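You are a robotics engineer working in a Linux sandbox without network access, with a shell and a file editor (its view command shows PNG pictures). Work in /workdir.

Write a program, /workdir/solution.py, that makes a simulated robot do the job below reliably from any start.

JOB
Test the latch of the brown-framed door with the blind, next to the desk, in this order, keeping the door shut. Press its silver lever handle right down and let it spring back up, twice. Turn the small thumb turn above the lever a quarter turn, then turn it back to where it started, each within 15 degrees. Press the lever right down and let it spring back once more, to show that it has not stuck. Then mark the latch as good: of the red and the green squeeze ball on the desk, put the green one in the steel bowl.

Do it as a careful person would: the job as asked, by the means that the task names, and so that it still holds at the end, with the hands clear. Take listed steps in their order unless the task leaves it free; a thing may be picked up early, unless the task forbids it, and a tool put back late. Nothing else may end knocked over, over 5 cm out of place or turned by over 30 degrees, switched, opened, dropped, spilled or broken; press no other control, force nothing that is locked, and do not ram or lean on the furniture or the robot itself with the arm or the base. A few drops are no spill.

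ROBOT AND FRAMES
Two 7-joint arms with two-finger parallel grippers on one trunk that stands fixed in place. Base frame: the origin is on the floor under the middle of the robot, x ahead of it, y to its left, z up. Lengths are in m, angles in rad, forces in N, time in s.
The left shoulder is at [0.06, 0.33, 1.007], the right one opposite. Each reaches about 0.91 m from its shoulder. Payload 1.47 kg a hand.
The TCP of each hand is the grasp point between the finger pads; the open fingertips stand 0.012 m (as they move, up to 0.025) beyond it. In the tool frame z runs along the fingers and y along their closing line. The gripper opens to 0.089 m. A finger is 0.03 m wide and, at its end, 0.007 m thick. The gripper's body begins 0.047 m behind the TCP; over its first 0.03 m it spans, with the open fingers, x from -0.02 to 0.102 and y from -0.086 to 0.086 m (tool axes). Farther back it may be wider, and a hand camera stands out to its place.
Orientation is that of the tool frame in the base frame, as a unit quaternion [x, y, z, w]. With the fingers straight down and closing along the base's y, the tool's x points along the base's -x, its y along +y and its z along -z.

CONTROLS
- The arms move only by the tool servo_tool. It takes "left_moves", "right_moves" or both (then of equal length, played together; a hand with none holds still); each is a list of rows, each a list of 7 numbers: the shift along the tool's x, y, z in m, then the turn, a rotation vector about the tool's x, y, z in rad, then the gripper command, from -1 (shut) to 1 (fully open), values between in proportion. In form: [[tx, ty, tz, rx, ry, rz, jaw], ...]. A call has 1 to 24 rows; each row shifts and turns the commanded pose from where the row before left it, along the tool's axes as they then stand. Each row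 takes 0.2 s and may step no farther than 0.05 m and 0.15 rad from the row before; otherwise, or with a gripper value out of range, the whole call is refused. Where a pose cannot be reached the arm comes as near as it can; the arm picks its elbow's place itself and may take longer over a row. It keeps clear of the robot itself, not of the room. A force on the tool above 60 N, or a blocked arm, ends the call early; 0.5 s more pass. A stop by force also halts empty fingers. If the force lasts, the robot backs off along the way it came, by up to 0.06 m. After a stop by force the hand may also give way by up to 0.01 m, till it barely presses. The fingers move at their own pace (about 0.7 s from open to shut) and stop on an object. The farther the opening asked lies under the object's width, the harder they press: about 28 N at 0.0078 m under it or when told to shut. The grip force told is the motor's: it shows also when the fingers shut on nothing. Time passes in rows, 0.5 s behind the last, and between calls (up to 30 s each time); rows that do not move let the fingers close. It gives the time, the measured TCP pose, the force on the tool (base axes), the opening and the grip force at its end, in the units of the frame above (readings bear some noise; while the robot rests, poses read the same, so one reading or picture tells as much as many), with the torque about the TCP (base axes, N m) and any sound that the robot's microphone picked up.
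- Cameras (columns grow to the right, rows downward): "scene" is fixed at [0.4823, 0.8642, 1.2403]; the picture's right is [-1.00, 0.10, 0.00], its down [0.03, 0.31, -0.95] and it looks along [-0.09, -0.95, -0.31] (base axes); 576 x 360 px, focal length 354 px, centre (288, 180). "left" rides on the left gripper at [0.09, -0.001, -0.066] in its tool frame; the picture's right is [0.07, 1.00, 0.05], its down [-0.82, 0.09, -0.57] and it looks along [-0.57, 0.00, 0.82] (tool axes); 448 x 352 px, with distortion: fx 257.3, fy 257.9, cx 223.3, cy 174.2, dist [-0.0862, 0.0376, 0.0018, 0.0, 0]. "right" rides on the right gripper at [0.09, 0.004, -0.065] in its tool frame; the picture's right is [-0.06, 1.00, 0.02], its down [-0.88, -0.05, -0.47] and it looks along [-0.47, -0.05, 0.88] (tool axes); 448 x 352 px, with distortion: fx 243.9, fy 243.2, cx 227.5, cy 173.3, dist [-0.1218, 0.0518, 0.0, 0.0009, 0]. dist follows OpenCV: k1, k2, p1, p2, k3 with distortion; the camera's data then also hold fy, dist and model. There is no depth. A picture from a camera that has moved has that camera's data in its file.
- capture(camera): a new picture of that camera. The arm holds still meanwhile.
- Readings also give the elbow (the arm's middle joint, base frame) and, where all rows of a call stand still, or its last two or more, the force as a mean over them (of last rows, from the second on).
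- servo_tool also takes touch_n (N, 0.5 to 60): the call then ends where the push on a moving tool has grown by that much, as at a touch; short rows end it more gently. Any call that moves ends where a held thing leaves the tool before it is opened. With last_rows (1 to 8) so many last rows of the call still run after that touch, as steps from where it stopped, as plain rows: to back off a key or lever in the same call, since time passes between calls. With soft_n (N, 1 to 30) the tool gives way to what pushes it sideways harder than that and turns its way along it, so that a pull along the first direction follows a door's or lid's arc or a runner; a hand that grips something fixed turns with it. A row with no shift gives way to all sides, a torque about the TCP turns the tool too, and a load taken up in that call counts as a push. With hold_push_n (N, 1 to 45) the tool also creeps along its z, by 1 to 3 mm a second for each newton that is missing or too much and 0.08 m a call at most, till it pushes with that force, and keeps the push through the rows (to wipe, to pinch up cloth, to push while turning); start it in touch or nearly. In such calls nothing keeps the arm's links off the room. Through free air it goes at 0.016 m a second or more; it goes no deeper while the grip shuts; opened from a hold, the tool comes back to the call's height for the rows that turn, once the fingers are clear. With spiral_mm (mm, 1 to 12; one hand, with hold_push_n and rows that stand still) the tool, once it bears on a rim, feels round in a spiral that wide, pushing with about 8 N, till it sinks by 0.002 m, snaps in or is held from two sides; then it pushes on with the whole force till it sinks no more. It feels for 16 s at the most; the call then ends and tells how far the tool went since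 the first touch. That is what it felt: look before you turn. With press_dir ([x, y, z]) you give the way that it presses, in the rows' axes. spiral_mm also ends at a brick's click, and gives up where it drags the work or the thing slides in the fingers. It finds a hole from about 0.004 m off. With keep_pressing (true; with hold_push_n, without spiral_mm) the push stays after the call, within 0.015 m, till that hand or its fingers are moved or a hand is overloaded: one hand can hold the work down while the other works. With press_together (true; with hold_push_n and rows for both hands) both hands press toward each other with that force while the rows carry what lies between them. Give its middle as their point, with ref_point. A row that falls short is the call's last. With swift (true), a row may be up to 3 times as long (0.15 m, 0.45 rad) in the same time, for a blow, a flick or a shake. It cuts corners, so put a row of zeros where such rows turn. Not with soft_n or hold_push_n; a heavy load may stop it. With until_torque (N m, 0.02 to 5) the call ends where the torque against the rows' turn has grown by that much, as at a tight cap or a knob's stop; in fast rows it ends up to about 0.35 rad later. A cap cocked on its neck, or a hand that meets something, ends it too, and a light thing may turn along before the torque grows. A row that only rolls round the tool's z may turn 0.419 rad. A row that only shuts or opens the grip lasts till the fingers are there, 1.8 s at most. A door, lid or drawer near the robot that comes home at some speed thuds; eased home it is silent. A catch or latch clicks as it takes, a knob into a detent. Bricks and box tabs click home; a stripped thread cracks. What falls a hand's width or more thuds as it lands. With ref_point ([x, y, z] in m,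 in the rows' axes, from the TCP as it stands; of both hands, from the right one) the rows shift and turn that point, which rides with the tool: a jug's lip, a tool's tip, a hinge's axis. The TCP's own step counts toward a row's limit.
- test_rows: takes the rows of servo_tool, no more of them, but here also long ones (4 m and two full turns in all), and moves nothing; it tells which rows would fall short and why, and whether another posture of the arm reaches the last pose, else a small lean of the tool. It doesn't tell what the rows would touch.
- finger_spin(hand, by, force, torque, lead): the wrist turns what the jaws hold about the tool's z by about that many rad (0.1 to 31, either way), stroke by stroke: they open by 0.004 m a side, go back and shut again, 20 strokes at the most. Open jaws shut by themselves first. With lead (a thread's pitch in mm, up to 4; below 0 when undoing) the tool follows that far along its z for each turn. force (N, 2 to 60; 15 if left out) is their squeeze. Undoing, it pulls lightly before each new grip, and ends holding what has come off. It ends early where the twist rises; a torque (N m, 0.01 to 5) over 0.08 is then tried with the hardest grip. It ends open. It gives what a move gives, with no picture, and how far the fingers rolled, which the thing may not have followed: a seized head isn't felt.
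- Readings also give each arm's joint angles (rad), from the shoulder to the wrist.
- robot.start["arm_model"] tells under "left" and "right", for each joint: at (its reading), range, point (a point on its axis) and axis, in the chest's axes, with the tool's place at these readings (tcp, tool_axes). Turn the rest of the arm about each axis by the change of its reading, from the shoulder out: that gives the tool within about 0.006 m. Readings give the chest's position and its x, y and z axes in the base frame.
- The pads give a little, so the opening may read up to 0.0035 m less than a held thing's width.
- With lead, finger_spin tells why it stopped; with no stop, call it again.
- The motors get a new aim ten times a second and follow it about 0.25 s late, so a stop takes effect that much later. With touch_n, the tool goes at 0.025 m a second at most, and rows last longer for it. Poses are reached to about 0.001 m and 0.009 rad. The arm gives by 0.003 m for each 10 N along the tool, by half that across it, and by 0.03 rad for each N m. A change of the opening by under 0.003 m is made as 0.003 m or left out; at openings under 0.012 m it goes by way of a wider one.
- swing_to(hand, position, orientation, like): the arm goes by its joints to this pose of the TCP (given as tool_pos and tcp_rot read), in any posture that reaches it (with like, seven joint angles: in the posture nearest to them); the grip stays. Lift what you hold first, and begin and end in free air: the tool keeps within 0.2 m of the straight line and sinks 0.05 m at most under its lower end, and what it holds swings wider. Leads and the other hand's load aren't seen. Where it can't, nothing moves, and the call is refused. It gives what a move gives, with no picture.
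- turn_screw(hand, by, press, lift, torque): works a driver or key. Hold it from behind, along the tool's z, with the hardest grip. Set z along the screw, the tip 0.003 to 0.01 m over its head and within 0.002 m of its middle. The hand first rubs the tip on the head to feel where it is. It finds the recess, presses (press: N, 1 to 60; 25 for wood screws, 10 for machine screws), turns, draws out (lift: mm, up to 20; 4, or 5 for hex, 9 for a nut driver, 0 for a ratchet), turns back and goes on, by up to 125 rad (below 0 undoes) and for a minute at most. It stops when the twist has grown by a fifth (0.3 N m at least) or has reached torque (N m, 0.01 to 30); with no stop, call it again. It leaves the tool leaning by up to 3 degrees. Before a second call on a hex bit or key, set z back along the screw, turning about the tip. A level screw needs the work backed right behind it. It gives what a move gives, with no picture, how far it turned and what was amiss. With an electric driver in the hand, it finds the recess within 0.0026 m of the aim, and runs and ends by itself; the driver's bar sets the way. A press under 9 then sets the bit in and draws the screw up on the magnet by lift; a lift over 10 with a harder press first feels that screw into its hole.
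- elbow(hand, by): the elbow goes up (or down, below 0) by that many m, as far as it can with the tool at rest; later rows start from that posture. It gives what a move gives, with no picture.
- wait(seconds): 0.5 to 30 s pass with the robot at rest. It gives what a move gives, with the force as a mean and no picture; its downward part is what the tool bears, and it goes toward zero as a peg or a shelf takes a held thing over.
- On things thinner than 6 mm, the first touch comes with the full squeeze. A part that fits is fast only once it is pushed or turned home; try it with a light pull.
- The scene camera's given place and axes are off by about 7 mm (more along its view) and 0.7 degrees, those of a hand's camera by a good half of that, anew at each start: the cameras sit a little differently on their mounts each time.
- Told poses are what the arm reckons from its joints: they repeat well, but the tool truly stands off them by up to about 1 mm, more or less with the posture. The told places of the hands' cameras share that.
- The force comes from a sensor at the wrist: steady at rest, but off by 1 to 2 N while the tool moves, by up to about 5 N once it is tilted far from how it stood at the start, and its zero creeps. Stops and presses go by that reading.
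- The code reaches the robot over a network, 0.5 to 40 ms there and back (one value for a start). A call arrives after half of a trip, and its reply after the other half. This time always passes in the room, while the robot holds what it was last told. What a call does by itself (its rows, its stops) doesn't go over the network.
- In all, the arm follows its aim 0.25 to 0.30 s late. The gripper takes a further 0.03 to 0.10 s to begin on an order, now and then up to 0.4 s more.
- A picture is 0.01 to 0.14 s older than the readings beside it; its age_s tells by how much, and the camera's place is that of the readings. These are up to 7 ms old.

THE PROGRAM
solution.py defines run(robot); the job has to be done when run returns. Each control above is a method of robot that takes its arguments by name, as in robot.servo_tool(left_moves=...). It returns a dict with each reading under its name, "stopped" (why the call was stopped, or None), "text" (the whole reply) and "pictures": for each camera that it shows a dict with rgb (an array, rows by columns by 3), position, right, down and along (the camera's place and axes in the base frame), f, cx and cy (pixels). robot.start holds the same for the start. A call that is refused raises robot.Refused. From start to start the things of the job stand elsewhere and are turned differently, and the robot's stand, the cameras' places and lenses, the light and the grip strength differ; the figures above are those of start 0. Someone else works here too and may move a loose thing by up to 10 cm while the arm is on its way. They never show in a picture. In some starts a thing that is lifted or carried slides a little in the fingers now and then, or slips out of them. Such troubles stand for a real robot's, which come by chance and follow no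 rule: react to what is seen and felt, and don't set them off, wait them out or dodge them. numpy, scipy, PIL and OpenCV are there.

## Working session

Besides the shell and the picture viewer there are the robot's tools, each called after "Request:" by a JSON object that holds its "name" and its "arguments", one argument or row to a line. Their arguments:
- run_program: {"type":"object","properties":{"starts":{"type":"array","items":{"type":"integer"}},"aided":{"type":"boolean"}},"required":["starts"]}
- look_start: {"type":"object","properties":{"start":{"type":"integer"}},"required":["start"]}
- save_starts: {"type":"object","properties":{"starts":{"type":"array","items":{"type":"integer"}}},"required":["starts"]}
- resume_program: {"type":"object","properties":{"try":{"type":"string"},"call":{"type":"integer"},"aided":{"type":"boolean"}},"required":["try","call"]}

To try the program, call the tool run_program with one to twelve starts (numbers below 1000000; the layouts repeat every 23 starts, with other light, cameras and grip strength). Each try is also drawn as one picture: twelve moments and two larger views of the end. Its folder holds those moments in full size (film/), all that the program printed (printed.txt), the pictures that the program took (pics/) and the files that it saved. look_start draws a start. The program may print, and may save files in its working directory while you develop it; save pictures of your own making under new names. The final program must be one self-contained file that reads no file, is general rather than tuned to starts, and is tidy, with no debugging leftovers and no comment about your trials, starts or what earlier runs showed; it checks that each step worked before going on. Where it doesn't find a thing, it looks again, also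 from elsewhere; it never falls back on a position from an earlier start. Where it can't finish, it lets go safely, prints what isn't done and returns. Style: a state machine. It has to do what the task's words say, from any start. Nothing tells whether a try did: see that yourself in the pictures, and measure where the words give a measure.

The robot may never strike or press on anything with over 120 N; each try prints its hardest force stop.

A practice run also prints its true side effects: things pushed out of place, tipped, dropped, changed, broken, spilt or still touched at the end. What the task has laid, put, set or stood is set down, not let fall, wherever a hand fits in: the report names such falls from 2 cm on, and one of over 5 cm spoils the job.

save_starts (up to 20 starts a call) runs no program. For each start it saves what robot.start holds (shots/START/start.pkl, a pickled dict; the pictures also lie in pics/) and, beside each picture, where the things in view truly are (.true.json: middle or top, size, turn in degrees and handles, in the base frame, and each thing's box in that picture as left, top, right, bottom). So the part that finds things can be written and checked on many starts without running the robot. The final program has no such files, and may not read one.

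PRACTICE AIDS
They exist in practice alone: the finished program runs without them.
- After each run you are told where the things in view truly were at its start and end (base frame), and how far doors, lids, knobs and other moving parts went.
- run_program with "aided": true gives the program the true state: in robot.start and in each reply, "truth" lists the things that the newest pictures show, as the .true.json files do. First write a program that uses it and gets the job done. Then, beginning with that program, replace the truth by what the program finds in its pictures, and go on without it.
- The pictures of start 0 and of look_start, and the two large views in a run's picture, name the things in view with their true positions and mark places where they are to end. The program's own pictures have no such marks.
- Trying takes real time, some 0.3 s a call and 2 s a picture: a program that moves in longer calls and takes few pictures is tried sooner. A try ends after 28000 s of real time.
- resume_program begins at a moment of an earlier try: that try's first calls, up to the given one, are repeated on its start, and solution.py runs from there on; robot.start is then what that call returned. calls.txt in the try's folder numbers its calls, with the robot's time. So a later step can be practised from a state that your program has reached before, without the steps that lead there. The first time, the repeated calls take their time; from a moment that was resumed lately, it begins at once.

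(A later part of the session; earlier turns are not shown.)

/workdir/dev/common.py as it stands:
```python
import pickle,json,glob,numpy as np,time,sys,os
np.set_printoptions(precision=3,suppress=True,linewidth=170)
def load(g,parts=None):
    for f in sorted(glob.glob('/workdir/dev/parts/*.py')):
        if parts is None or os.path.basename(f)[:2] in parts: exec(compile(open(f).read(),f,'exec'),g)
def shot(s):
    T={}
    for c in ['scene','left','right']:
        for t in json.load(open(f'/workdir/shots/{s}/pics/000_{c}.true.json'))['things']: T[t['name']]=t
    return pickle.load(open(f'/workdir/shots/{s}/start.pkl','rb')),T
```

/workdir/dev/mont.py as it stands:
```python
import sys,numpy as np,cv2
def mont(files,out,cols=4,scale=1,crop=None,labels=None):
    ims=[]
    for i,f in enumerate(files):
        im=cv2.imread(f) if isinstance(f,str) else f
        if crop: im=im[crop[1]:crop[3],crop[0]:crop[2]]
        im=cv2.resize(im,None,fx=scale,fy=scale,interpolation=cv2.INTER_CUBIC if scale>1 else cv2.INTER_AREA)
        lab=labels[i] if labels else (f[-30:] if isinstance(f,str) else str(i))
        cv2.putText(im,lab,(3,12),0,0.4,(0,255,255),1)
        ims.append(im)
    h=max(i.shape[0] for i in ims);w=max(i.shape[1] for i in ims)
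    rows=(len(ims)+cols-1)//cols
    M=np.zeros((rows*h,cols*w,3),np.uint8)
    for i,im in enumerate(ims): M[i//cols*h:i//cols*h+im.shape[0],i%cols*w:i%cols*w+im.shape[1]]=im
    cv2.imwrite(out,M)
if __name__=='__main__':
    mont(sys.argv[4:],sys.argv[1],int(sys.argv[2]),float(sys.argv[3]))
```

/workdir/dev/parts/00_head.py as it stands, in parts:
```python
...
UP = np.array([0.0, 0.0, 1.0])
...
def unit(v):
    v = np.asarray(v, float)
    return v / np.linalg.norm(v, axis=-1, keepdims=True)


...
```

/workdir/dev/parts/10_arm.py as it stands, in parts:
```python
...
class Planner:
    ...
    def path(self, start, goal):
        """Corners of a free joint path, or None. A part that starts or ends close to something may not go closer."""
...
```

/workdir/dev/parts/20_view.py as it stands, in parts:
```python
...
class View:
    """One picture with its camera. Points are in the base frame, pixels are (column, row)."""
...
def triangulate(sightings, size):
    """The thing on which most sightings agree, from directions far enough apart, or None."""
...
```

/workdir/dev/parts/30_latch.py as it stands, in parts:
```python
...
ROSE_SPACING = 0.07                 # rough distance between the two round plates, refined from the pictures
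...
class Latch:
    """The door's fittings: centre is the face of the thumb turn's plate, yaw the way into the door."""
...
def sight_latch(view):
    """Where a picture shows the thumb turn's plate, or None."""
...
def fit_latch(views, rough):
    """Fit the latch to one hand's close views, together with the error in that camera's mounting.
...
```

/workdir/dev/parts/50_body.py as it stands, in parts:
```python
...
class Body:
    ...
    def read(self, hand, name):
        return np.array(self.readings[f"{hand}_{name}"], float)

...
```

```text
The ball lies 5 mm from the middle of the bowl.
Done: the latch is tested and the green ball lies in the bowl.

start 18: the program ran to its end; ended at 167 s after 119 calls; force stops 0; side effects: none; picture: runs/009_start18/film.png
truly, at the start (base frame, m): courtyard door lever middle [0.297, -0.474, 1.184], turned to -0.0 degrees (shut 0.0, open 40.0); courtyard door thumb turn middle [0.388, -0.474, 1.26], turned to -0.0 degrees (shut 0.0, open 90.0); green squeeze ball middle [0.368, 0.234, 0.9]; steel finger bath bowl middle [0.51, 0.176, 0.897], turned -102.0 degrees; red squeeze ball middle [0.495, 0.349, 0.9]
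truly, at the end (base frame, m): courtyard door lever middle [0.297, -0.474, 1.184], turned to -0.0 degrees (shut 0.0, open 40.0); courtyard door thumb turn middle [0.388, -0.474, 1.26], turned to -0.0 degrees (shut 0.0, open 90.0); green squeeze ball middle [0.514, 0.175, 0.904]; steel finger bath bowl middle [0.51, 0.176, 0.897], turned -102.0 degrees; red squeeze ball middle [0.495, 0.349, 0.9]; right desk drawer middle [0.566, 0.382, 0.777], slid to 0.0 (shut 0.0, open 0.36); courtyard door middle [0.119, -0.72, 1.289], turned to -0.0 degrees (shut 0.0, open 80.0)
truly, parts that move: courtyard door lever turns from 0 (shut) to 40 (open) degrees: -0 at the start, -0 to 40 on the way, -0 at the end; courtyard door thumb turn turns from 0 (shut) to 90 (open) degrees: -0 at the start, -0 to 90 on the way, -0 at the end; courtyard door turns from 0 (shut) to 80 (open) degrees: 0 at the start, 0 to 0 on the way, -0 at the end; right desk drawer slides from 0 (shut) to 360 (open) mm: 0 at the start, 0 to 0 on the way, 0 at the end
.
-- TURN_THUMB 74.8 left
off left [ 0.585  0.717  1.251  1.354 -2.272  0.934  1.62 ] [ 0.524  1.058  1.661  1.399 -2.573  1.154  1.394]
reach left 1.87 [ 0.52  1.06  1.66  1.4  -2.57  1.15  1.39] [ 0.67 -0.74  0.  ] [0. 0. 1.]
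touch 0.0017869734706794358
turned None [-0.7 -0.6  0.5] [0.03 0.06 0.27] 0.0088 0.0088 1
Quarter turn of the thumb turn: turned by 90 degrees.
-- RETURN_THUMB 91.8 left
turned None [-0.4  1.  -0.1] [-0.08 -0.05 -0.03] 0.0088 0.0088 1
Turning the thumb turn back: seen -1 degrees from where it started.
-- PRESS_LEVER 101.3 left
reach left 1.82 [ 0.81  1.    1.36  1.05 -2.42  0.79  1.4 ] [ 0.49 -0.87  0.  ] [0. 0. 1.]
    [ 86.9  -5.6 -24.7] 21.7 3.4 -1.2 2.4 0
    [ 85.   -5.5 -31. ] 25.8 4.3 -1.8 2.8 0
    [ 83.2  -5.6 -36.4] 29.4 5.1 -2.4 3.6 0
    [ 80.7  -5.5 -42.4] 33.5 5.2 -1.4 4.2 0
    [ 79.   -5.4 -45.6] 35.7 5.6 -1.7 4.7 0
    [ 77.2  -5.5 -49. ] 38.1 6.1 -2.4 5.1 0
    [ 75.7  -5.2 -52.4] 40.4 6.7 -2.3 5.3 1
    [ 74.4  -5.4 -54.2] 41.7 9.0 0.3 7.2 0
    [ 74.4  -5.8 -54.3] 41.8 13.9 2.6 11.0 0
Last press of the lever: stop felt at 42 degrees and 14 N, seen back at -5 degrees.
-- LEAVE_DOOR 116.6 left
-- FIND_THINGS 120.2 left
reach left 1.8 [ 0.23 -0.79 -0.71  2.25 -2.59 -1.17  1.8 ] [ 0.6  -0.65 -0.47] [ 0.34 -0.33  0.88]
reach left 1.79 [ 1.03 -1.19  0.3   2.69 -0.73  1.36  1.41] [ 0.85  0.11 -0.51] [0.5  0.1  0.86]
Green ball at [0.366 0.23  0.906], bowl's rim at [0.507 0.172 0.93 ].
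0.031457295475087334 0.0676241145078237 Thing(centre=array([0.49247883, 0.34211469, 0.90299544]), size=np.float64(0.032041768666129525))
-- PICK_BALL 135.3 left
reach left 1.85 [ 0.39 -0.54 -0.06  2.31 -0.03  1.37  2.65] [ 0.  0. -1.] [-0.67  0.74  0.  ]
ball Thing(centre=array([0.36770606, 0.23663059, 0.9060588 ]), size=np.float64(0.031457295475087334)) [0.36713112 0.23727578 0.90807526]
ball Thing(centre=array([0.36646232, 0.23760984, 0.9060588 ]), size=np.float64(0.031457295475087334)) [0.36734079 0.23648067 0.90395313]
grip 0.0504 4.3 [-0.1 -0.2  1.5]
-- CARRY_BALL 152.4 left
bowl 0.5749035166785916 [0.51084602 0.17734278 0.93001903] [0.51309133 0.17472117 0.92524984]
-- SET_BALL_DOWN 155.5 left
lowered 0.0044412394037841585 stopped in row 21 (left hand): the force on the tool changed by as much as was asked; the commanded pose now lies on the row's line, as far along as the tool got [-0.2  0.   1.6]
-- CHECK_BALL 165.0 left
The ball lies 10 mm from the middle of the bowl.
Done: the latch is tested and the green ball lies in the bowl.

start 19: the program ran to its end; ended at 308 s after 248 calls; force stops 0; side effects: soak bowl tipped; ball green on the floor; soak bowl was pushed out of place; soak bowl is still touched; picture: runs/009_start19/film.png
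truly, at the start (base frame, m): courtyard door lever middle [0.63, -0.21, 1.029], turned to -0.0 degrees (shut 0.0, open 40.0); courtyard door thumb turn middle [0.711, -0.196, 1.095], turned to -0.0 degrees (shut 0.0, open 90.0); green squeeze ball middle [0.586, 0.432, 0.782]; steel finger bath bowl middle [0.809, 0.305, 0.78], turned 35.0 degrees; courtyard door middle [0.509, -0.456, 1.12], turned to 0.0 degrees (shut 0.0, open 80.0); door blind wand middle [0.354, -0.575, 1.705], turned to 0.0 degrees (shut 0.0, open 180.0)
truly, at the end (base frame, m): courtyard door lever middle [0.629, -0.209, 1.029], turned to -0.0 degrees (shut 0.0, open 40.0); courtyard door thumb turn middle [0.711, -0.196, 1.095], turned to -0.0 degrees (shut 0.0, open 90.0); green squeeze ball middle [0.28, 0.115, 0.021]; steel finger bath bowl middle [0.649, 0.219, 1.133], turned -41.0 degrees; courtyard door middle [0.509, -0.456, 1.12], turned to 0.1 degrees (shut 0.0, open 80.0); door blind wand middle [0.354, -0.575, 1.705], turned to 0.0 degrees (shut 0.0, open 180.0)
truly, parts that move: courtyard door lever turns from 0 (shut) to 40 (open) degrees: -0 at the start, -0 to 40 on the way, -0 at the end; courtyard door thumb turn turns from 0 (shut) to 90 (open) degrees: -0 at the start, -0 to 90 on the way, -0 at the end; courtyard door turns from 0 (shut) to 80 (open) degrees: 0 at the start, 0 to 0.2 on the way, 0.1 at the end; door blind wand turns from 0 (shut) to 180 (open) degrees: 0 at the start, 0 to 0 on the way, 0 at the end; right desk drawer slides from 0 (shut) to 325 (open) mm: -0 at the start, -0 to -0 on the way, -0 at the end
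1.9 [-1.78 -0.42  1.52  2.03  0.83  0.55 -0.57] [ 0.63  0.09 -0.77] [0.77 0.11 0.63]
reach left 1.91 [-0.98 -0.98  0.69  2.57  1.3   0.63 -0.91] [ 0.84  0.12 -0.53] [0.53 0.08 0.85]
reach left 1.87 [-1.18  0.37  0.47  1.41  0.81  1.41 -1.67] [ 0.58 -0.58 -0.57] [ 0.4  -0.4   0.82]
off left [-1.539 -0.887  1.11   1.445  0.489  1.265  0.454] [-1.704 -1.104  0.939  1.416  0.82   1.419  0.286]
off left [-1.717 -1.176  1.353  1.459  0.407  1.237  0.983] [-1.842 -1.472  1.064  1.418  0.82   1.421  0.776]
reach left 1.81 [-1.84 -1.47  1.06  1.42  0.82  1.42  0.78] [ 0.39  0.72 -0.57] [0.27 0.5  0.82]
FIND_THINGS: the green ball and the bowl were not both found
-- FIND_THINGS 250.8 left
reach left 1.89 [-2.62 -1.07  1.41  1.18  1.19  1.87  2.11] [ 0.05 -0.02 -1.  ] [-0.96  0.28 -0.05]
reach left 1.83 [-1.53 -0.89  1.65  2.36  0.35  0.07  0.77] [ 0.67  0.52 -0.53] [0.42 0.33 0.85]
reach left 1.9 [-1.78 -0.42  1.51  2.02  0.84  0.55 -0.57] [ 0.63  0.09 -0.77] [0.77 0.11 0.63]
reach left 1.91 [-0.96 -0.96  0.67  2.57  1.28  0.6  -0.9 ] [ 0.84  0.12 -0.53] [0.53 0.08 0.85]
reach left 1.87 [-1.17  0.37  0.45  1.41  0.82  1.41 -1.67] [ 0.58 -0.58 -0.57] [ 0.4  -0.4   0.82]
off left [-1.531 -0.881  1.105  1.443  0.485  1.265  0.452] [-1.704 -1.108  0.929  1.413  0.828  1.426  0.283]
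off left [-1.723 -1.178  1.353  1.45   0.407  1.244  0.986] [-1.845 -1.478  1.057  1.417  0.828  1.426  0.772]
reach left 1.81 [-1.85 -1.48  1.06  1.42  0.83  1.43  0.77] [ 0.39  0.72 -0.57] [0.27 0.5  0.82]
FIND_THINGS: the green ball and the bowl were not both found
-- FIND_THINGS 279.1 left
reach left 1.89 [-2.62 -1.07  1.41  1.18  1.2   1.87  2.11] [ 0.05 -0.02 -1.  ] [-0.96  0.28 -0.05]
reach left 1.83 [-1.53 -0.89  1.65  2.36  0.35  0.07  0.77] [ 0.67  0.52 -0.53] [0.42 0.33 0.85]
reach left 1.9 [-1.78 -0.43  1.51  2.02  0.85  0.56 -0.58] [ 0.63  0.09 -0.77] [0.77 0.11 0.63]
reach left 1.91 [-0.99 -0.98  0.69  2.57  1.3   0.63 -0.91] [ 0.84  0.12 -0.53] [0.53 0.08 0.85]
reach left 1.87 [-1.18  0.37  0.48  1.41  0.81  1.41 -1.66] [ 0.58 -0.58 -0.57] [ 0.4  -0.4   0.82]
off left [-1.543 -0.883  1.11   1.447  0.489  1.271  0.447] [-1.7   -1.096  0.95   1.418  0.808  1.413  0.291]
off left [-1.716 -1.171  1.358  1.459  0.396  1.236  0.993] [-1.835 -1.462  1.076  1.421  0.805  1.412  0.782]
reach left 1.81 [-1.84 -1.46  1.08  1.42  0.8   1.41  0.78] [ 0.39  0.72 -0.57] [0.27 0.5  0.82]
FIND_THINGS: the green ball and the bowl were not both found
Not done: putting the green ball in the bowl.
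```

```bash
cd /workdir/runs; for d in 009_start*; do echo == $d; grep -E "^[A-Z_]+:|^refused|^rough|^Thumb|^\{|^touch" $d/printed.txt | cut -c1-200; echo off $(grep -c ^off $d/printed.txt); done; grep -v "^    " 009_start19/printed.txt | sed -n '/LEAVE_DOOR/,+32p' | cut -c1-250
```

```text
== 009_start10
rough Thing(centre=array([ 0.53591492, -0.24716459,  1.02862348]), size=np.float64(0.06423306781450287)) -40.0
{'left': np.float64(1.5722854728165445), 'right': np.float64(1.5666620692468536)}
Thumb turn at [ 0.5327 -0.2487  1.0279], standing at 0 degrees; the door faces -40.3 degrees.
touch 0.005135702436138746
off 1
== 009_start11
rough Thing(centre=array([ 0.46921698, -0.56020586,  1.08901279]), size=np.float64(0.06667588390733636)) -41.75
{'left': -inf, 'right': np.float64(0.8661059522389004)}
Thumb turn at [ 0.4625 -0.543   1.0905], standing at 0 degrees; the door faces -42.1 degrees.
touch 0.004170073030574278
off 1
== 009_start12
rough Thing(centre=array([ 0.42422077, -0.48234364,  1.27395888]), size=np.float64(0.08124321392942474)) -44.25
{'left': -inf, 'right': np.float64(1.3318403530544307)}
Thumb turn at [ 0.4341 -0.4831  1.269 ], standing at -1 degrees; the door faces -44.0 degrees.
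touch 0.0037627002180790664
off 0
== 009_start13
rough Thing(centre=array([ 0.36969039, -0.47621196,  1.27279188]), size=np.float64(0.07264120323153658)) -46.25
{'left': np.float64(1.4463769902218675), 'right': np.float64(1.1952017778105775)}
Thumb turn at [ 0.3711 -0.4887  1.2713], standing at 0 degrees; the door faces -46.5 degrees.
touch -2.404735848088389e-05
off 1
== 009_start14
rough Thing(centre=array([ 0.80288913, -0.14868506,  1.21991911]), size=np.float64(0.06956886046763013)) -5.0
{'left': np.float64(0.9703959823456633), 'right': np.float64(1.6969884368010435)}
Thumb turn at [ 0.827  -0.1634  1.2169], standing at 0 degrees; the door faces -5.0 degrees.
touch 0.00656315485452643
off 2
== 009_start15
rough Thing(centre=array([ 0.82974859, -0.1709837 ,  1.23366603]), size=np.float64(0.07151607074410259)) -3.0000000000000004
{'left': -inf, 'right': np.float64(1.7137261782554132)}
Thumb turn at [ 0.8417 -0.1694  1.2403], standing at 0 degrees; the door faces -3.1 degrees.
touch -0.009276899053587213
off 1
== 009_start16
rough Thing(centre=array([ 0.33674741, -0.40760697,  1.07688499]), size=np.float64(0.06818857191491406)) -47.25
{'left': np.float64(1.1964391084863475), 'right': -inf}
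MEASURE_LATCH: the latch was not recognised from close by
rough Thing(centre=array([ 0.33640507, -0.41891004,  1.07470865]), size=np.float64(0.06330715772760652)) -47.25
{'left': np.float64(1.1610070399795394), 'right': -inf}
refused it found no way there; nothing moved left [0.054 0.405 1.323 2.098 2.615 0.833 2.611] [ 0.753  0.512  0.601  2.099 -0.152 -1.02  -0.476]
MEASURE_LATCH: the latch was not recognised from close by
rough Thing(centre=array([ 0.33740348, -0.43009593,  1.07198744]), size=np.float64(0.06607131562614478)) -47.5
{'left': np.float64(1.1078234110351748), 'right': -inf}
MEASURE_LATCH: the latch was not recognised from close by
rough Thing(centre=array([ 0.33810398, -0.42599819,  1.07247031]), size=np.float64(0.06530173696140477)) -47.25
{'left': np.float64(1.1496011834247712), 'right': np.float64(0.2856697440995709)}
MEASURE_LATCH: the latch was not recognised from close by
rough Thing(centre=array([ 0.33712501, -0.42041514,  1.0747444 ]), size=np.float64(0.06440215710456133)) -47.75
{'left': np.float64(1.1779202077497253), 'right': np.float64(0.3828366498300002)}
MEASURE_LATCH: the latch was not recognised from close by
off 12
== 009_start17
rough Thing(centre=array([ 0.80703811, -0.20076134,  1.18441625]), size=np.float64(0.0717054504615555)) -4.0
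{'left': -inf, 'right': np.float64(1.6999680431964814)}
Thumb turn at [ 0.8142 -0.2064  1.1854], standing at 0 degrees; the door faces -4.1 degrees.
touch 0.0066461716516301745
off 1
== 009_start18
rough Thing(centre=array([ 0.36213403, -0.48121672,  1.25974116]), size=np.float64(0.07859161699267694)) -47.5
{'left': np.float64(1.4979295273477211), 'right': np.float64(1.115165251725781)}
Thumb turn at [ 0.357  -0.4811  1.2596], standing at 0 degrees; the door faces -48.1 degrees.
touch 0.0017869734706794358
off 3
== 009_start19
rough Thing(centre=array([ 0.68224773, -0.20064185,  1.0933361 ]), size=np.float64(0.06915853882698374)) -38.75
{'left': np.float64(1.6872259738417723), 'right': np.float64(1.469942382624569)}
Thumb turn at [ 0.6809 -0.2038  1.0955], standing at 0 degrees; the door faces -38.8 degrees.
touch 0.006943962512534513
CHECK_BALL: the ball and the bowl are not both in view
FIND_THINGS: the green ball and the bowl were not both found
FIND_THINGS: the green ball and the bowl were not both found
FIND_THINGS: the green ball and the bowl were not both found
FIND_THINGS: the green ball and the bowl were not both found
FIND_THINGS: the green ball and the bowl were not both found
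off 10
== 009_start9
rough Thing(centre=array([ 0.50223411, -0.47482242,  1.25282643]), size=np.float64(0.07449575622557425)) -42.25
{'left': -inf, 'right': np.float64(1.5981668536764093)}
Thumb turn at [ 0.4959 -0.4715  1.2568], standing at 0 degrees; the door faces -42.3 degrees.
touch 0.006813892795190054
off 2
-- LEAVE_DOOR 101.3 left
-- FIND_THINGS 106.0 left
reach left 1.81 [ 0.43 -0.73 -0.8   2.68  0.74  0.25 -1.45] [ 0.82 -0.28 -0.5 ] [ 0.47 -0.17  0.87]
reach left 1.87 [ 0.59  0.19  0.04  2.15  1.77 -0.94 -0.98] [ 0.71  0.46 -0.53] [0.45 0.29 0.85]
Green ball at [0.586 0.435 0.776], bowl's rim at [0.811 0.304 0.803].
0.029974458718978785 0.05774954204902829 Thing(centre=array([0.68384365, 0.55453608, 0.7839042 ]), size=np.float64(0.02977262262059504))
-- PICK_BALL 118.8 left
reach left 1.38 [-1.26  0.72  1.34  1.81 -0.75  1.24 -2.65] [ 0.  0. -1.] [-0.98 -0.2   0.  ]
ball Thing(centre=array([0.5867779 , 0.43343177, 0.77557504]), size=np.float64(0.029974458718978785)) [0.58223684 0.43267147 0.78566554]
ball Thing(centre=array([0.59002144, 0.43539796, 0.77557504]), size=np.float64(0.029974458718978785)) [0.58321168 0.43415103 0.78501698]
grip 0.0474 4.1 [-0.1 -0.2  0.6]
-- CARRY_BALL 141.5 left
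bowl 0.5615784760155094 [0.81120212 0.30829174 0.80328092] [0.80544973 0.30841434 0.8067689 ]
-- SET_BALL_DOWN 145.6 left
lowered 0.004011994971205857 stopped in row 20 (left hand): the force on the tool changed by as much as was asked; the commanded pose now lies on the row's line, as far along as the tool got [-0.3 -1.   2.1]
-- CHECK_BALL 159.4 left
CHECK_BALL: the ball and the bowl are not both in view
-- FIND_THINGS 165.6 left
reach left 1.84 [-1.75  0.73  1.8   2.43  0.07  0.07 -0.92] [ 0.69 -0.52 -0.5 ] [ 0.4  -0.31  0.87]
reach left 1.86 [-1.17 -0.92  1.59  2.26  0.52  0.19  0.58] [ 0.81  0.24 -0.53] [0.51 0.15 0.85]
reach left 1.92 [-1.49 -0.4   1.56  1.89  0.71  0.64 -0.47] [ 0.62 -0.14 -0.77] [ 0.75 -0.18  0.63]
reach left 1.91 [-0.75 -0.97  0.7   2.43  1.26  0.75 -0.87] [ 0.82 -0.19 -0.53] [ 0.52 -0.12  0.85]
reach left 1.87 [-0.65  0.43  0.31  1.2   0.84  1.5  -1.57] [ 0.33 -0.75 -0.57] [ 0.23 -0.52  0.82]
off left [-1.456 -1.021  1.466  1.251  0.241  1.307  1.044] [-1.604 -1.403  0.999  1.209  0.852  1.516  0.765]
reach left 1.81 [-1.6  -1.4   1.    1.21  0.85  1.52  0.77] [ 0.63  0.53 -0.57] [0.44 0.37 0.82]
FIND_THINGS: the green ball and the bowl were not both found
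-- FIND_THINGS 194.0 left
reach left 1.88 [-2.62 -1.07  1.41  1.18  1.19  1.87  2.11] [ 0.05 -0.02 -1.  ] [-0.96  0.28 -0.05]
reach left 1.83 [-1.53 -0.89  1.65  2.36  0.34  0.07  0.78] [ 0.67  0.52 -0.53] [0.42 0.33 0.85]
reach left 1.9 [-1.77 -0.38  1.52  2.03  0.77  0.52 -0.53] [ 0.63  0.09 -0.77] [0.77 0.11 0.63]
reach left 1.9 [-0.98 -0.97  0.69  2.57  1.29  0.62 -0.91] [ 0.84  0.12 -0.53] [0.53 0.08 0.85]
reach left 1.87 [-1.18  0.37  0.47  1.41  0.81  1.41 -1.67] [ 0.58 -0.58 -0.57] [ 0.4  -0.4   0.82]
off left [-1.539 -0.881  1.112  1.44   0.482  1.271  0.456] [-1.704 -1.104  0.938  1.414  0.819  1.421  0.287]
```

View /workdir/runs/009_start19/film.png

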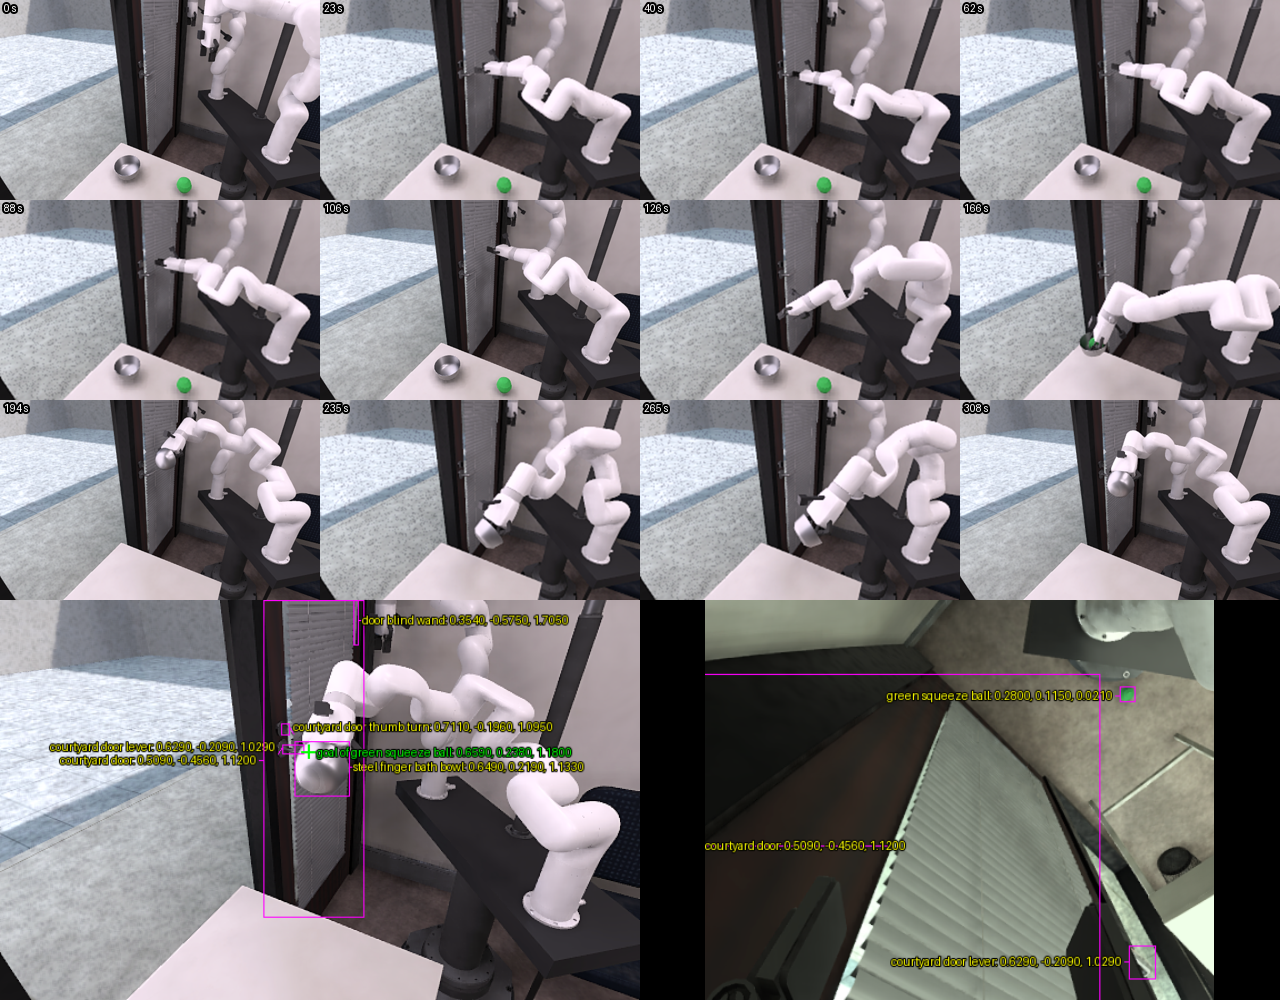

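```bash
cd /workdir/runs/009_start19; ls pics | grep png | tr '\n' ' '; sed -n '100,125p' calls.txt | cut -c1-400; python3 - <<'E'
import json
for c in ['scene']:
    for t in json.load(open('/workdir/shots/19/pics/000_%s.true.json'%c))['things']:
        if 'bowl' in t['name'] or 'ball' in t['name']: print(t)
E
```

```text
000_left.png 000_right.png 000_scene.png 007_left.png 011_left.png 022_left.png 024_left.png 027_left.png 029_left.png 047_left.png 063_left.png 079_left.png 098_left.png 102_scene.png 108_left.png 113_left.png 121_left.png 124_left.png 130_left.png 138_left.png 139_scene.png 144_left.png 150_left.png 153_left.png 156_left.png 161_left.png 167_left.png 168_scene.png 172_left.png 177_left.png 182_left.png 185_left.png 189_left.png 196_left.png 197_scene.png 201_left.png 206_left.png 211_left.png 214_left.png 218_left.png 225_left.png 226_scene.png 230_left.png 235_left.png 240_left.png 243_left.png 247_left.png 254_left.png 255_scene.png 259_left.png 264_left.png 268_left.png 272_left.png 276_left.png 282_left.png 100 130.7 s capture
101 135.1 s servo_tool
102 135.1 s capture
103 138.2 s servo_tool
104 139.9 s servo_tool
105 141.5 s servo_tool
106 144.8 s servo_tool
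107 144.8 s capture
108 145.6 s servo_tool
109 150.1 s servo_tool
110 156.3 s servo_tool
111 159.4 s servo_tool
112 165.6 s servo_tool
113 165.6 s capture
114 165.6 s capture
115 167.4 s swing_to
116 168.6 s swing_to
117 169.8 s swing_to
118 171.1 s swing_to
119 171.1 s capture
120 172.8 s swing_to
121 174.0 s swing_to
122 175.2 s swing_to
123 176.4 s swing_to
124 176.4 s capture
125 178.2 s swing_to
{'name': 'green squeeze ball', 'centre': [0.586, 0.432, 0.782], 'corners': [[0.608, 0.411, 0.782], [0.607, 0.454, 0.782], [0.564, 0.452, 0.782], [0.566, 0.41, 0.782]], 'top_z': 0.812, 'box': [318, 318, 345, 348]}
{'name': 'steel finger bath bowl', 'centre': [0.809, 0.305, 0.78], 'size': [0.114, 0.112, 0.053], 'yaw': 35.0, 'tilt': 0, 'foot_top_z': [0.753, 0.806], 'box': [205, 279, 253, 325]}
```

```bash
cd /workdir/runs/009_start19; ls film; python3 /workdir/dev/mont.py /tmp/m.png 3 1.2 pics/121_left.png pics/124_left.png pics/130_left.png pics/138_left.png pics/139_scene.png pics/144_left.png
```

```text
00_0s.png
01_23s.png
02_40s.png
03_62s.png
04_88s.png
05_106s.png
06_126s.png
07_166s.png
08_194s.png
09_235s.png
10_265s.png
11_308s.png
```

View /tmp/m.png

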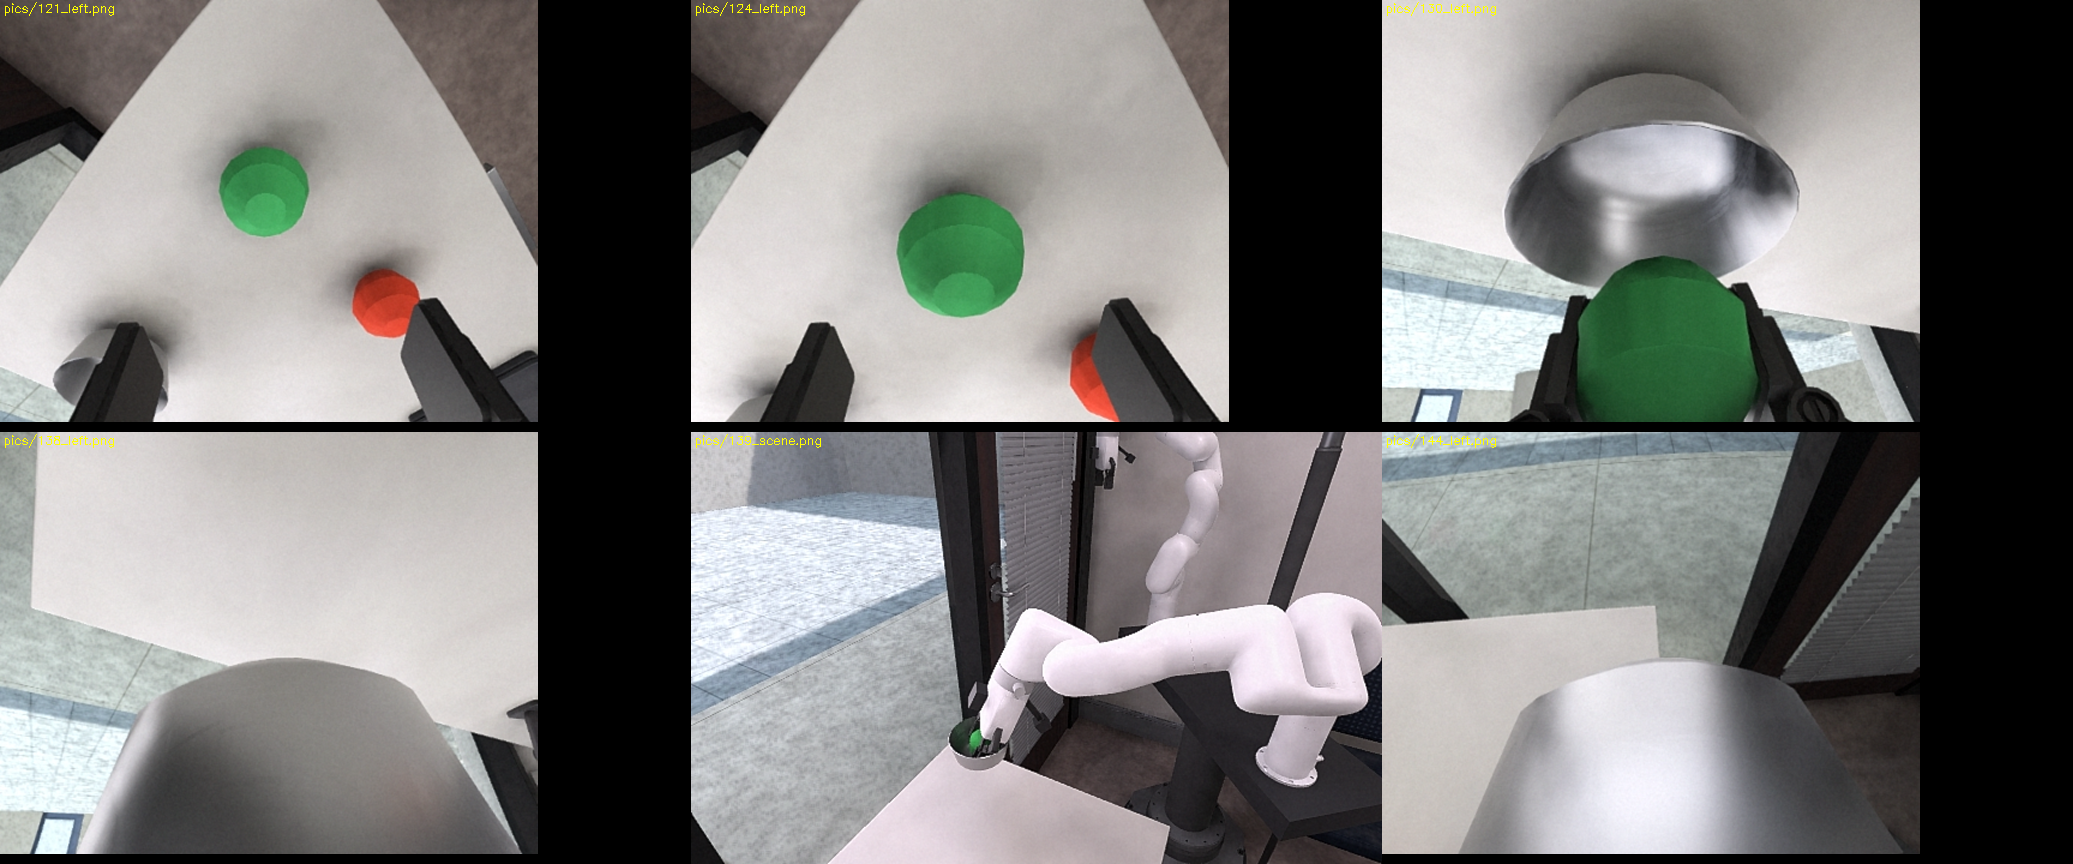

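```bash
cd /workdir/runs/009_start16; ls pics | grep png | tr '\n' ' '; f=($(ls pics/*left.png)); python3 /workdir/dev/mont.py /tmp/m.png 3 1.2 ${f[@]:1:6}; sed -n 10,52p ../008_start1/printed.txt | cut -c1-150; sed -n 20,40p ../008_start1/calls.txt | tr '\n' ' '
```

```text
000_left.png 000_right.png 000_scene.png 008_left.png 021_left.png 034_left.png 036_left.png 039_left.png 041_left.png 047_left.png 053_left.png 068_left.png 070_left.png 073_left.png 075_left.png 080_left.png 086_left.png 098_left.png 101_left.png 103_left.png 105_left.png 111_left.png 117_left.png 128_left.png 131_left.png 133_left.png 135_left.png 141_left.png 147_left.png 158_left.png 160_left.png 162_left.png 164_left.png reach left 1.51 [-1.36 -1.01  2.55  1.59  0.56 -0.8   0.13] [ 0.55 -0.83  0.  ] [0. 0. 1.]
    [ 77.8  -6.1 -12.4] 14.9 12.1 -3.7 11.3 0
    [ 76.6  -6.2 -19. ] 19.8 15.1 -5.9 13.9 0
    [ 74.7  -6.3 -25.7] 24.8 18.0 -7.6 16.2 0
    [ 73.3  -6.2 -31.9] 29.3 21.1 -9.5 18.8 0
    [ 70.8  -5.9 -37.6] 33.7 23.3 -10.2 21.4 0
    [ 69.4  -5.8 -40.5] 36.0 24.6 -10.1 22.8 0
    [ 68.9  -5.6 -42.2] 37.2 26.5 -9.9 25.5 0
    [ 67.2  -5.7 -45.3] 39.7 27.9 -10.3 26.8 0
    [ 66.5  -5.4 -48.6] 41.8 28.9 -10.4 28.2 1
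    [ 65.5  -5.6 -50.4] 43.2 31.7 -11.0 30.9 0
    [ 65.4  -5.6 -50.4] 43.2 34.5 -9.0 35.7 0
    [ 73.8  -6.  -35.5] 31.3 16.5 -1.5 57.7 0
PRESS_LEVER: the lever's stop was not felt (17 N at 31 degrees)
-- MEASURE_LATCH 68.2 left
{'left': np.float64(1.7136679617802901), 'right': np.float64(0.9776155864813929)}
reach left 1.8 [-1.66 -0.66  2.64  2.11 -0.07 -1.05  0.33] [ 0.44 -0.89 -0.1 ] [ 0.04 -0.09  1.  ]
Thumb turn at [ 0.4255 -0.3923  0.9874], standing at 0 degrees; the door faces -44.3 degrees.
-- PRESS_LEVER 83.6 left
reach left 1.71 [-1.38 -1.    2.57  1.6   0.54 -0.82  0.12] [ 0.55 -0.84  0.  ] [0. 0. 1.]
    [ 76.8  -6.  -11.6] 14.5 12.4 -4.1 12.0 0
    [ 75.8  -5.8 -19. ] 19.9 15.3 -5.2 14.2 0
    [ 74.3  -6.  -25.2] 24.6 18.2 -6.6 17.1 0
    [ 72.3  -5.6 -31.9] 29.6 21.0 -8.1 19.5 0
    [ 70.   -5.3 -38.1] 34.3 23.5 -8.5 22.0 0
    [ 69.5  -5.2 -40.5] 35.9 25.4 -8.7 24.1 0
    [ 68.2  -5.3 -42.5] 37.6 27.0 -8.7 26.5 0
    [ 66.6  -5.4 -45.5] 40.0 28.7 -10.0 28.0 0
    [ 65.9  -5.  -49.2] 42.3 29.2 -8.7 29.1 1
    [ 65.7  -5.1 -49.6] 42.6 33.4 -9.6 33.5 0
First press of the lever: stop felt at 43 degrees and 33 N, seen back at -4 degrees.
-- PRESS_LEVER 104.1 left
reach left 1.76 [-1.38 -1.    2.57  1.6   0.54 -0.82  0.12] [ 0.55 -0.84  0.  ] [0. 0. 1.]
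    [ 77.5  -5.3 -11.4] 14.2 11.4 -1.1 12.2 0
    [ 76.3  -4.8 -19.2] 19.9 14.7 -2.3 14.3 0
    [ 74.4  -4.3 -25.4] 24.7 16.9 -1.8 17.6 0
    [ 71.8  -4.2 -32.3] 30.0 20.0 -3.3 20.2 0
    [ 70.3  -4.3 -35.6] 32.7 21.9 -5.5 21.6 0
    [ 69.3  -4.5 -38.4] 34.8 24.7 -7.6 23.4 0
    [ 68.5  -4.5 -40.3] 36.2 26.7 -8.0 25.9 0
    [ 67.   -4.5 -43.3] 38.6 28.1 -7.6 27.4 0
    [ 66.4  -4.1 -46.9] 40.9 28.5 -7.9 28.5 1
    [ 65.4  -4.4 -49.1] 42.5 31.4 -8.1 31.0 0
20 31.0 s servo_tool 21 31.0 s capture 22 32.4 s servo_tool 23 32.4 s capture 24 35.7 s servo_tool 25 35.8 s capture 26 38.3 s servo_tool 27 38.3 s capture 28 43.6 s swing_to 29 45.2 s swing_to 30 46.5 s swing_to 31 48.6 s swing_to 32 49.8 s swing_to 33 51.7 s swing_to 34 54.0 s servo_tool 35 55.0 s servo_tool 36 56.9 s servo_tool 37 57.8 s servo_tool 38 58.8 s servo_tool 39 59.7 s servo_tool 40 60.7 s servo_tool 
```

View /tmp/m.png

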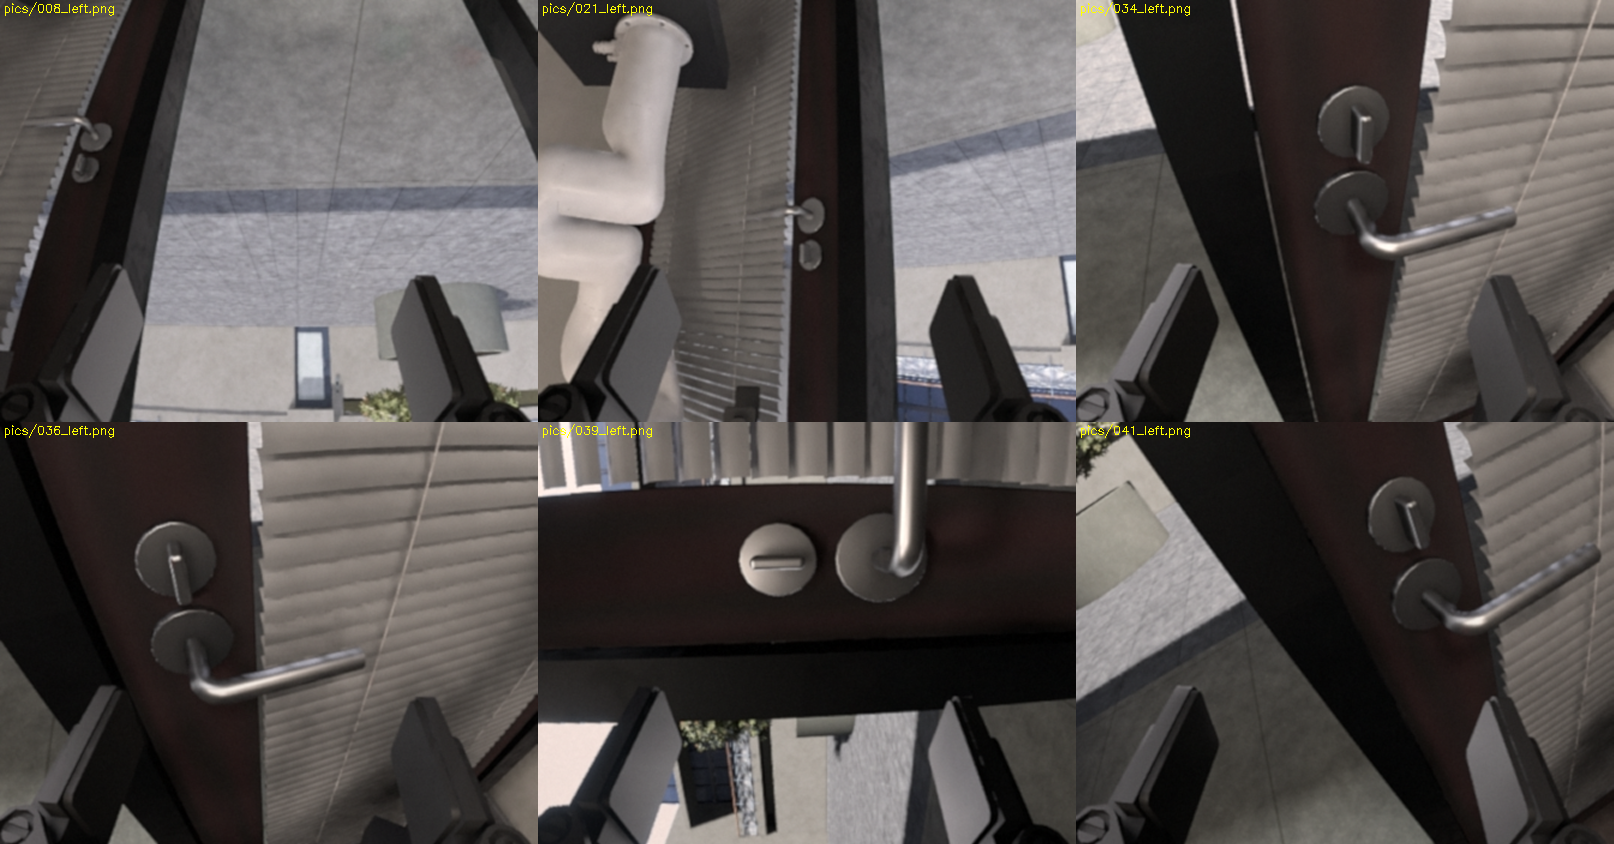

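```bash
cd /workdir/dev; sed -n 52,56p ../runs/008_start1/printed.txt; cat > parts/80_dev.py <<'E'
class _Log:  #DEV
    def __init__(s, r): s.r = r; s.start = r.start; s.Refused = r.Refused; s.log = [("start", {}, {k: v for k, v in r.start.items() if k != "pictures"})]  #DEV
    def __getattr__(s, n):  #DEV
        def f(**k):  #DEV
            try: o = getattr(s.r, n)(**k)  #DEV
            except s.Refused as e: s.log.append((n, k, {"refused": str(e)})); raise  #DEV
            s.log.append((n, k, {a: b for a, b in o.items() if a != "pictures"}))  #DEV
            if o.get("stopped"): print("   STOP", len(s.log) - 1, o["stopped"])  #DEV
            return o  #DEV
        return f  #DEV
_run = run  #DEV
def run(robot):  #DEV
    import pickle  #DEV
    r = _Log(robot)  #DEV
    try: _run(r)  #DEV
    finally: pickle.dump(r.log, open("log.pkl", "wb"))  #DEV
E
cat ../runs/009_start16/pics/034_left.json; cat >> common.py <<'E'
def picture(path):
    from PIL import Image
    d=json.load(open(path[:-4]+'.json'));d['rgb']=np.array(Image.open(path).convert('RGB'));return d
E
```

```text
    [ 65.4  -4.4 -49.1] 42.5 31.4 -8.1 31.0 0
    [ 65.4  -4.6 -49.1] 42.5 35.2 -7.7 35.8 0
    [ 74.1  -5.  -33.1] 29.7 16.5 -1.1 59.0 0
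PRESS_LEVER: the lever's stop was not felt (17 N at 30 degrees)
-- MEASURE_LATCH 120.5 left
{"position": [0.2599, -0.2347, 1.1797], "right": [-0.9078, -0.4195, 0.0058], "down": [-0.2824, 0.6007, -0.7479], "along": [0.3102, -0.6806, -0.6637], "f": 286.6, "cx": 226.3, "cy": 172.2, "fy": 286.5, "dist": [-0.1216, 0.0203, 0.0006, -0.0001, 0], "model": "radial", "age_s": 0.018}
```

```bash
cd /workdir/dev; cat > t5.py <<'E'
from common import *
import re
load(globals())
def closeups(d):
    txt=open(d+'/printed.txt').read()
    m=re.search(r'rough Thing\(centre=array\(\[(.*?)\]\), size=np.float64\((.*?)\)\) (\S+)',txt)
    c=np.array(eval(m[1]));yaw=np.radians(float(m[3]))
    n=txt[:m.start()].count('reach ')
    fs=[f for f in sorted(glob.glob(d+'/pics/*.png')) if '000_' not in f][n:n+4]
    return c,yaw,[View(picture(f)) for f in fs],fs
def truth(s):
    st,T=shot(s);L=T['courtyard door lever'];n=unit(L['axis']);P=np.array(L['pivot']);U=np.array(T['courtyard door thumb turn']['pivot']);return U,P,n,np.cross(n,UP)
if __name__=='__main__':
  for d in sorted(glob.glob('/workdir/runs/00[789]_start*'),key=lambda d:int(d.split('start')[1])):
    s=int(d.split('start')[1])
    if len(sys.argv)>1 and str(s) not in sys.argv[1:]: continue
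    c,yaw,views,fs=closeups(d);U,P,n,u=truth(s)
    t=re.search(r'touch (\S+)',open(d+'/printed.txt').read())
    sg=[sight_latch(v) for v in views];found=triangulate(sg,ROSE_SPACING)
    print(s,np.array([v.score for v in views]).round(2),end=' ')
    if not found: print('nofound');continue
    e=found.centre-U;print('tri',(np.array([e@u,e@n,e[2]])*1e3).round(0),end=' ')
    fit=fit_latch(views,Latch(found.centre,yaw,found.size,found.size));x,a,b,_=fit_latch.info;e=x[:3]-U
    print('fit',(np.array([e@u,e@n,e[2]])*1e3).round(1),'touch',t and round(e@n*1e3+float(t[1])*1e3-4,1),'yaw %.1f'%np.degrees(x[3]-np.arctan2(n[1],n[0])),'sp %.1f'%((x[4]-(U-P)[2])*1e3),x[5:7],a,b,(x[7:]*1e3).round(1),bool(fit))
E
export OMP_NUM_THREADS=1 OPENBLAS_NUM_THREADS=1; time python3 t5.py
```

```text
0 [0.7  0.67 1.06 0.63] tri [ 2. 21.  2.] fit [1.  7.4 1.6] touch 15.3 yaw -0.0 sp -1.4 [0.067 1.043] 80.0 88.5 [-1.6  7.1  4.9  0.9 -0.6 -7.6] True
1 [0.62 0.69 0.98 0.69] tri [-1. 19. -1.] fit [ 0.8 17.3 -0.2] touch 15.0 yaw -0.4 sp -1.3 [0.067 0.968] 74.25 88.5 [ 2.4 -0.2 -0.2  7.9  0.3 -9.8] True
2 [0.67 0.55 1.   0.7 ] tri [ 0. 21. -1.] fit [ 0.5 22.3  1. ] touch 18.0 yaw -0.7 sp -1.6 [0.075 1.029] 79.25 84.5 [-1.5 -2.2 -1.6  6.1 -3.5  1.3] True
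3 [0.26 0.32 0.75 0.35] tri [-5. 31.  0.] fit [-0.5 19.1 -0.1] touch 15.6 yaw -0.1 sp -1.1 [0.068 0.979] 78.5 88.75 [-3.1  1.9  1.3  2.5 -4.5 -0.1] True
4 [0.74 0.73 0.99 0.73] tri [-3. 19.  5.] fit [-0.9 18.3  1.5] touch 18.4 yaw -0.0 sp -0.3 [0.077 1.045] 70.25 87.5 [3.1 3.  1.2 4.3 1.1 3.3] True
5 [0.79 0.8  0.84 0.61] tri [ 5. 12. -4.] fit [ 1.8 26.  -1.4] touch 16.7 yaw -0.2 sp -0.8 [0.076 1.057] 76.25 86.25 [-5.7 -5.9 -3.8  9.9 -5.5 -2.5] True
6 [0.98 0.91 1.13 0.92] tri [-1. 15.  1.] fit [-1.2 13.5  1.9] touch 17.3 yaw -0.1 sp -0.2 [0.073 1.048] 71.5 86.5 [-0.4  1.6  0.9  5.5 -0.6 -6. ] True
7 [0.7  0.61 0.99 0.62] tri [ 0. 18. -2.] fit [-0.8 25.3 -0.8] touch 17.5 yaw -0.3 sp -0.5 [0.074 1.031] 74.0 85.25 [-0.7 -3.2 -2.1  9.5 -5.7 10.7] True
8 [0.77 0.68 0.98 0.78] tri [-4. 10.  3.] fit [-4.1 11.4  0.8] touch 17.5 yaw -0.0 sp -0.5 [0.075 1.05 ] 76.75 88.5 [-3.   2.6  1.9  4.3 -5.3 -1.4] True
9 [0.68 0.6  1.06 0.71] tri [3. 9. 1.] fit [ 0.5 15.2  1.8] touch 18.0 yaw -0.2 sp -1.7 [0.077 1.059] 76.75 87.0 [-2.7 -0.6 -0.4  6.1 -4.  -2.9] True
10 [0.57 0.65 0.93 0.5 ] tri [ 1. 19. -1.] fit [-0.8 14.6 -0.1] touch 15.7 yaw -0.6 sp -0.7 [0.069 0.971] 75.25 87.0 [-4.2  0.2  0.4  5.2 -5.4 -0.8] True
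11 [0.64 0.68 0.96 0.64] tri [-4. 19.  2.] fit [-0.3 15.2 -0.5] touch 15.4 yaw 0.1 sp -0.6 [0.067 1.056] 76.0 88.25 [ 4.1  2.7  1.6  5.1 -1.  -0.5] True
12 [0.71 0.71 1.05 0.25] tri [ 1. 20.  2.] fit [-1.1 18.5  0. ] touch 18.3 yaw 0.2 sp -1.3 [0.077 1.063] 77.25 88.25 [ 0.   3.4  2.1  3.9 -3.3 -0.5] True
13 [0.86 0.82 1.17 0.86] tri [ 2.  5. -1.] fit [-0.  21.8 -0.7] touch 17.8 yaw -0.3 sp -0.5 [0.077 1.074] 79.0 88.0 [-0.7 -5.2 -3.7 10.5 -2.7  3.6] True
14 [0.71 0.76 1.1  0.62] tri [-5. 10.  6.] fit [-0.8 15.   0.9] touch 17.6 yaw -0.5 sp -1.0 [0.074 1.047] 74.25 91.0 [ 3.2  0.8  0.9  4.8  0.8 -1.2] True
15 [0.71 0.72 1.05 0.71] tri [ 2. 27. -2.] fit [ 0.8 30.8 -0.7] touch 17.5 yaw -0.2 sp -0.8 [0.076 1.064] 74.75 89.25 [-1.1 -0.5 -0.3  7.  -1.5 -3.8] True
16 [0.25 0.25 0.85 0.36] nofound
17 [0.65 0.69 1.03 0.65] tri [ 1. 18. -1.] fit [-0.7 15.2  0.4] touch 17.9 yaw -0.1 sp -0.9 [0.074 1.031] 73.0 88.5 [-1.8  1.8  1.1  5.5 -1.4  0.1] True
18 [0.81 0.63 0.8  0.78] tri [ 3. 14.  1.] fit [-0.2 20.6 -0.4] touch 18.4 yaw -0.2 sp -1.2 [0.076 1.069] 72.75 87.75 [-1.2 -0.5 -0.3  6.5 -4.7  2.1] True
19 [0.68 0.75 1.03 0.68] tri [ 2. 20.  4.] fit [-0.7 13.4  0.5] touch 16.3 yaw -0.3 sp -0.4 [0.069 1.035] 78.75 88.25 [-1.8  4.7  2.4  3.  -1.5 -2.8] True
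real	0m43.910s
user	0m41.707s
sys	0m2.082s
```

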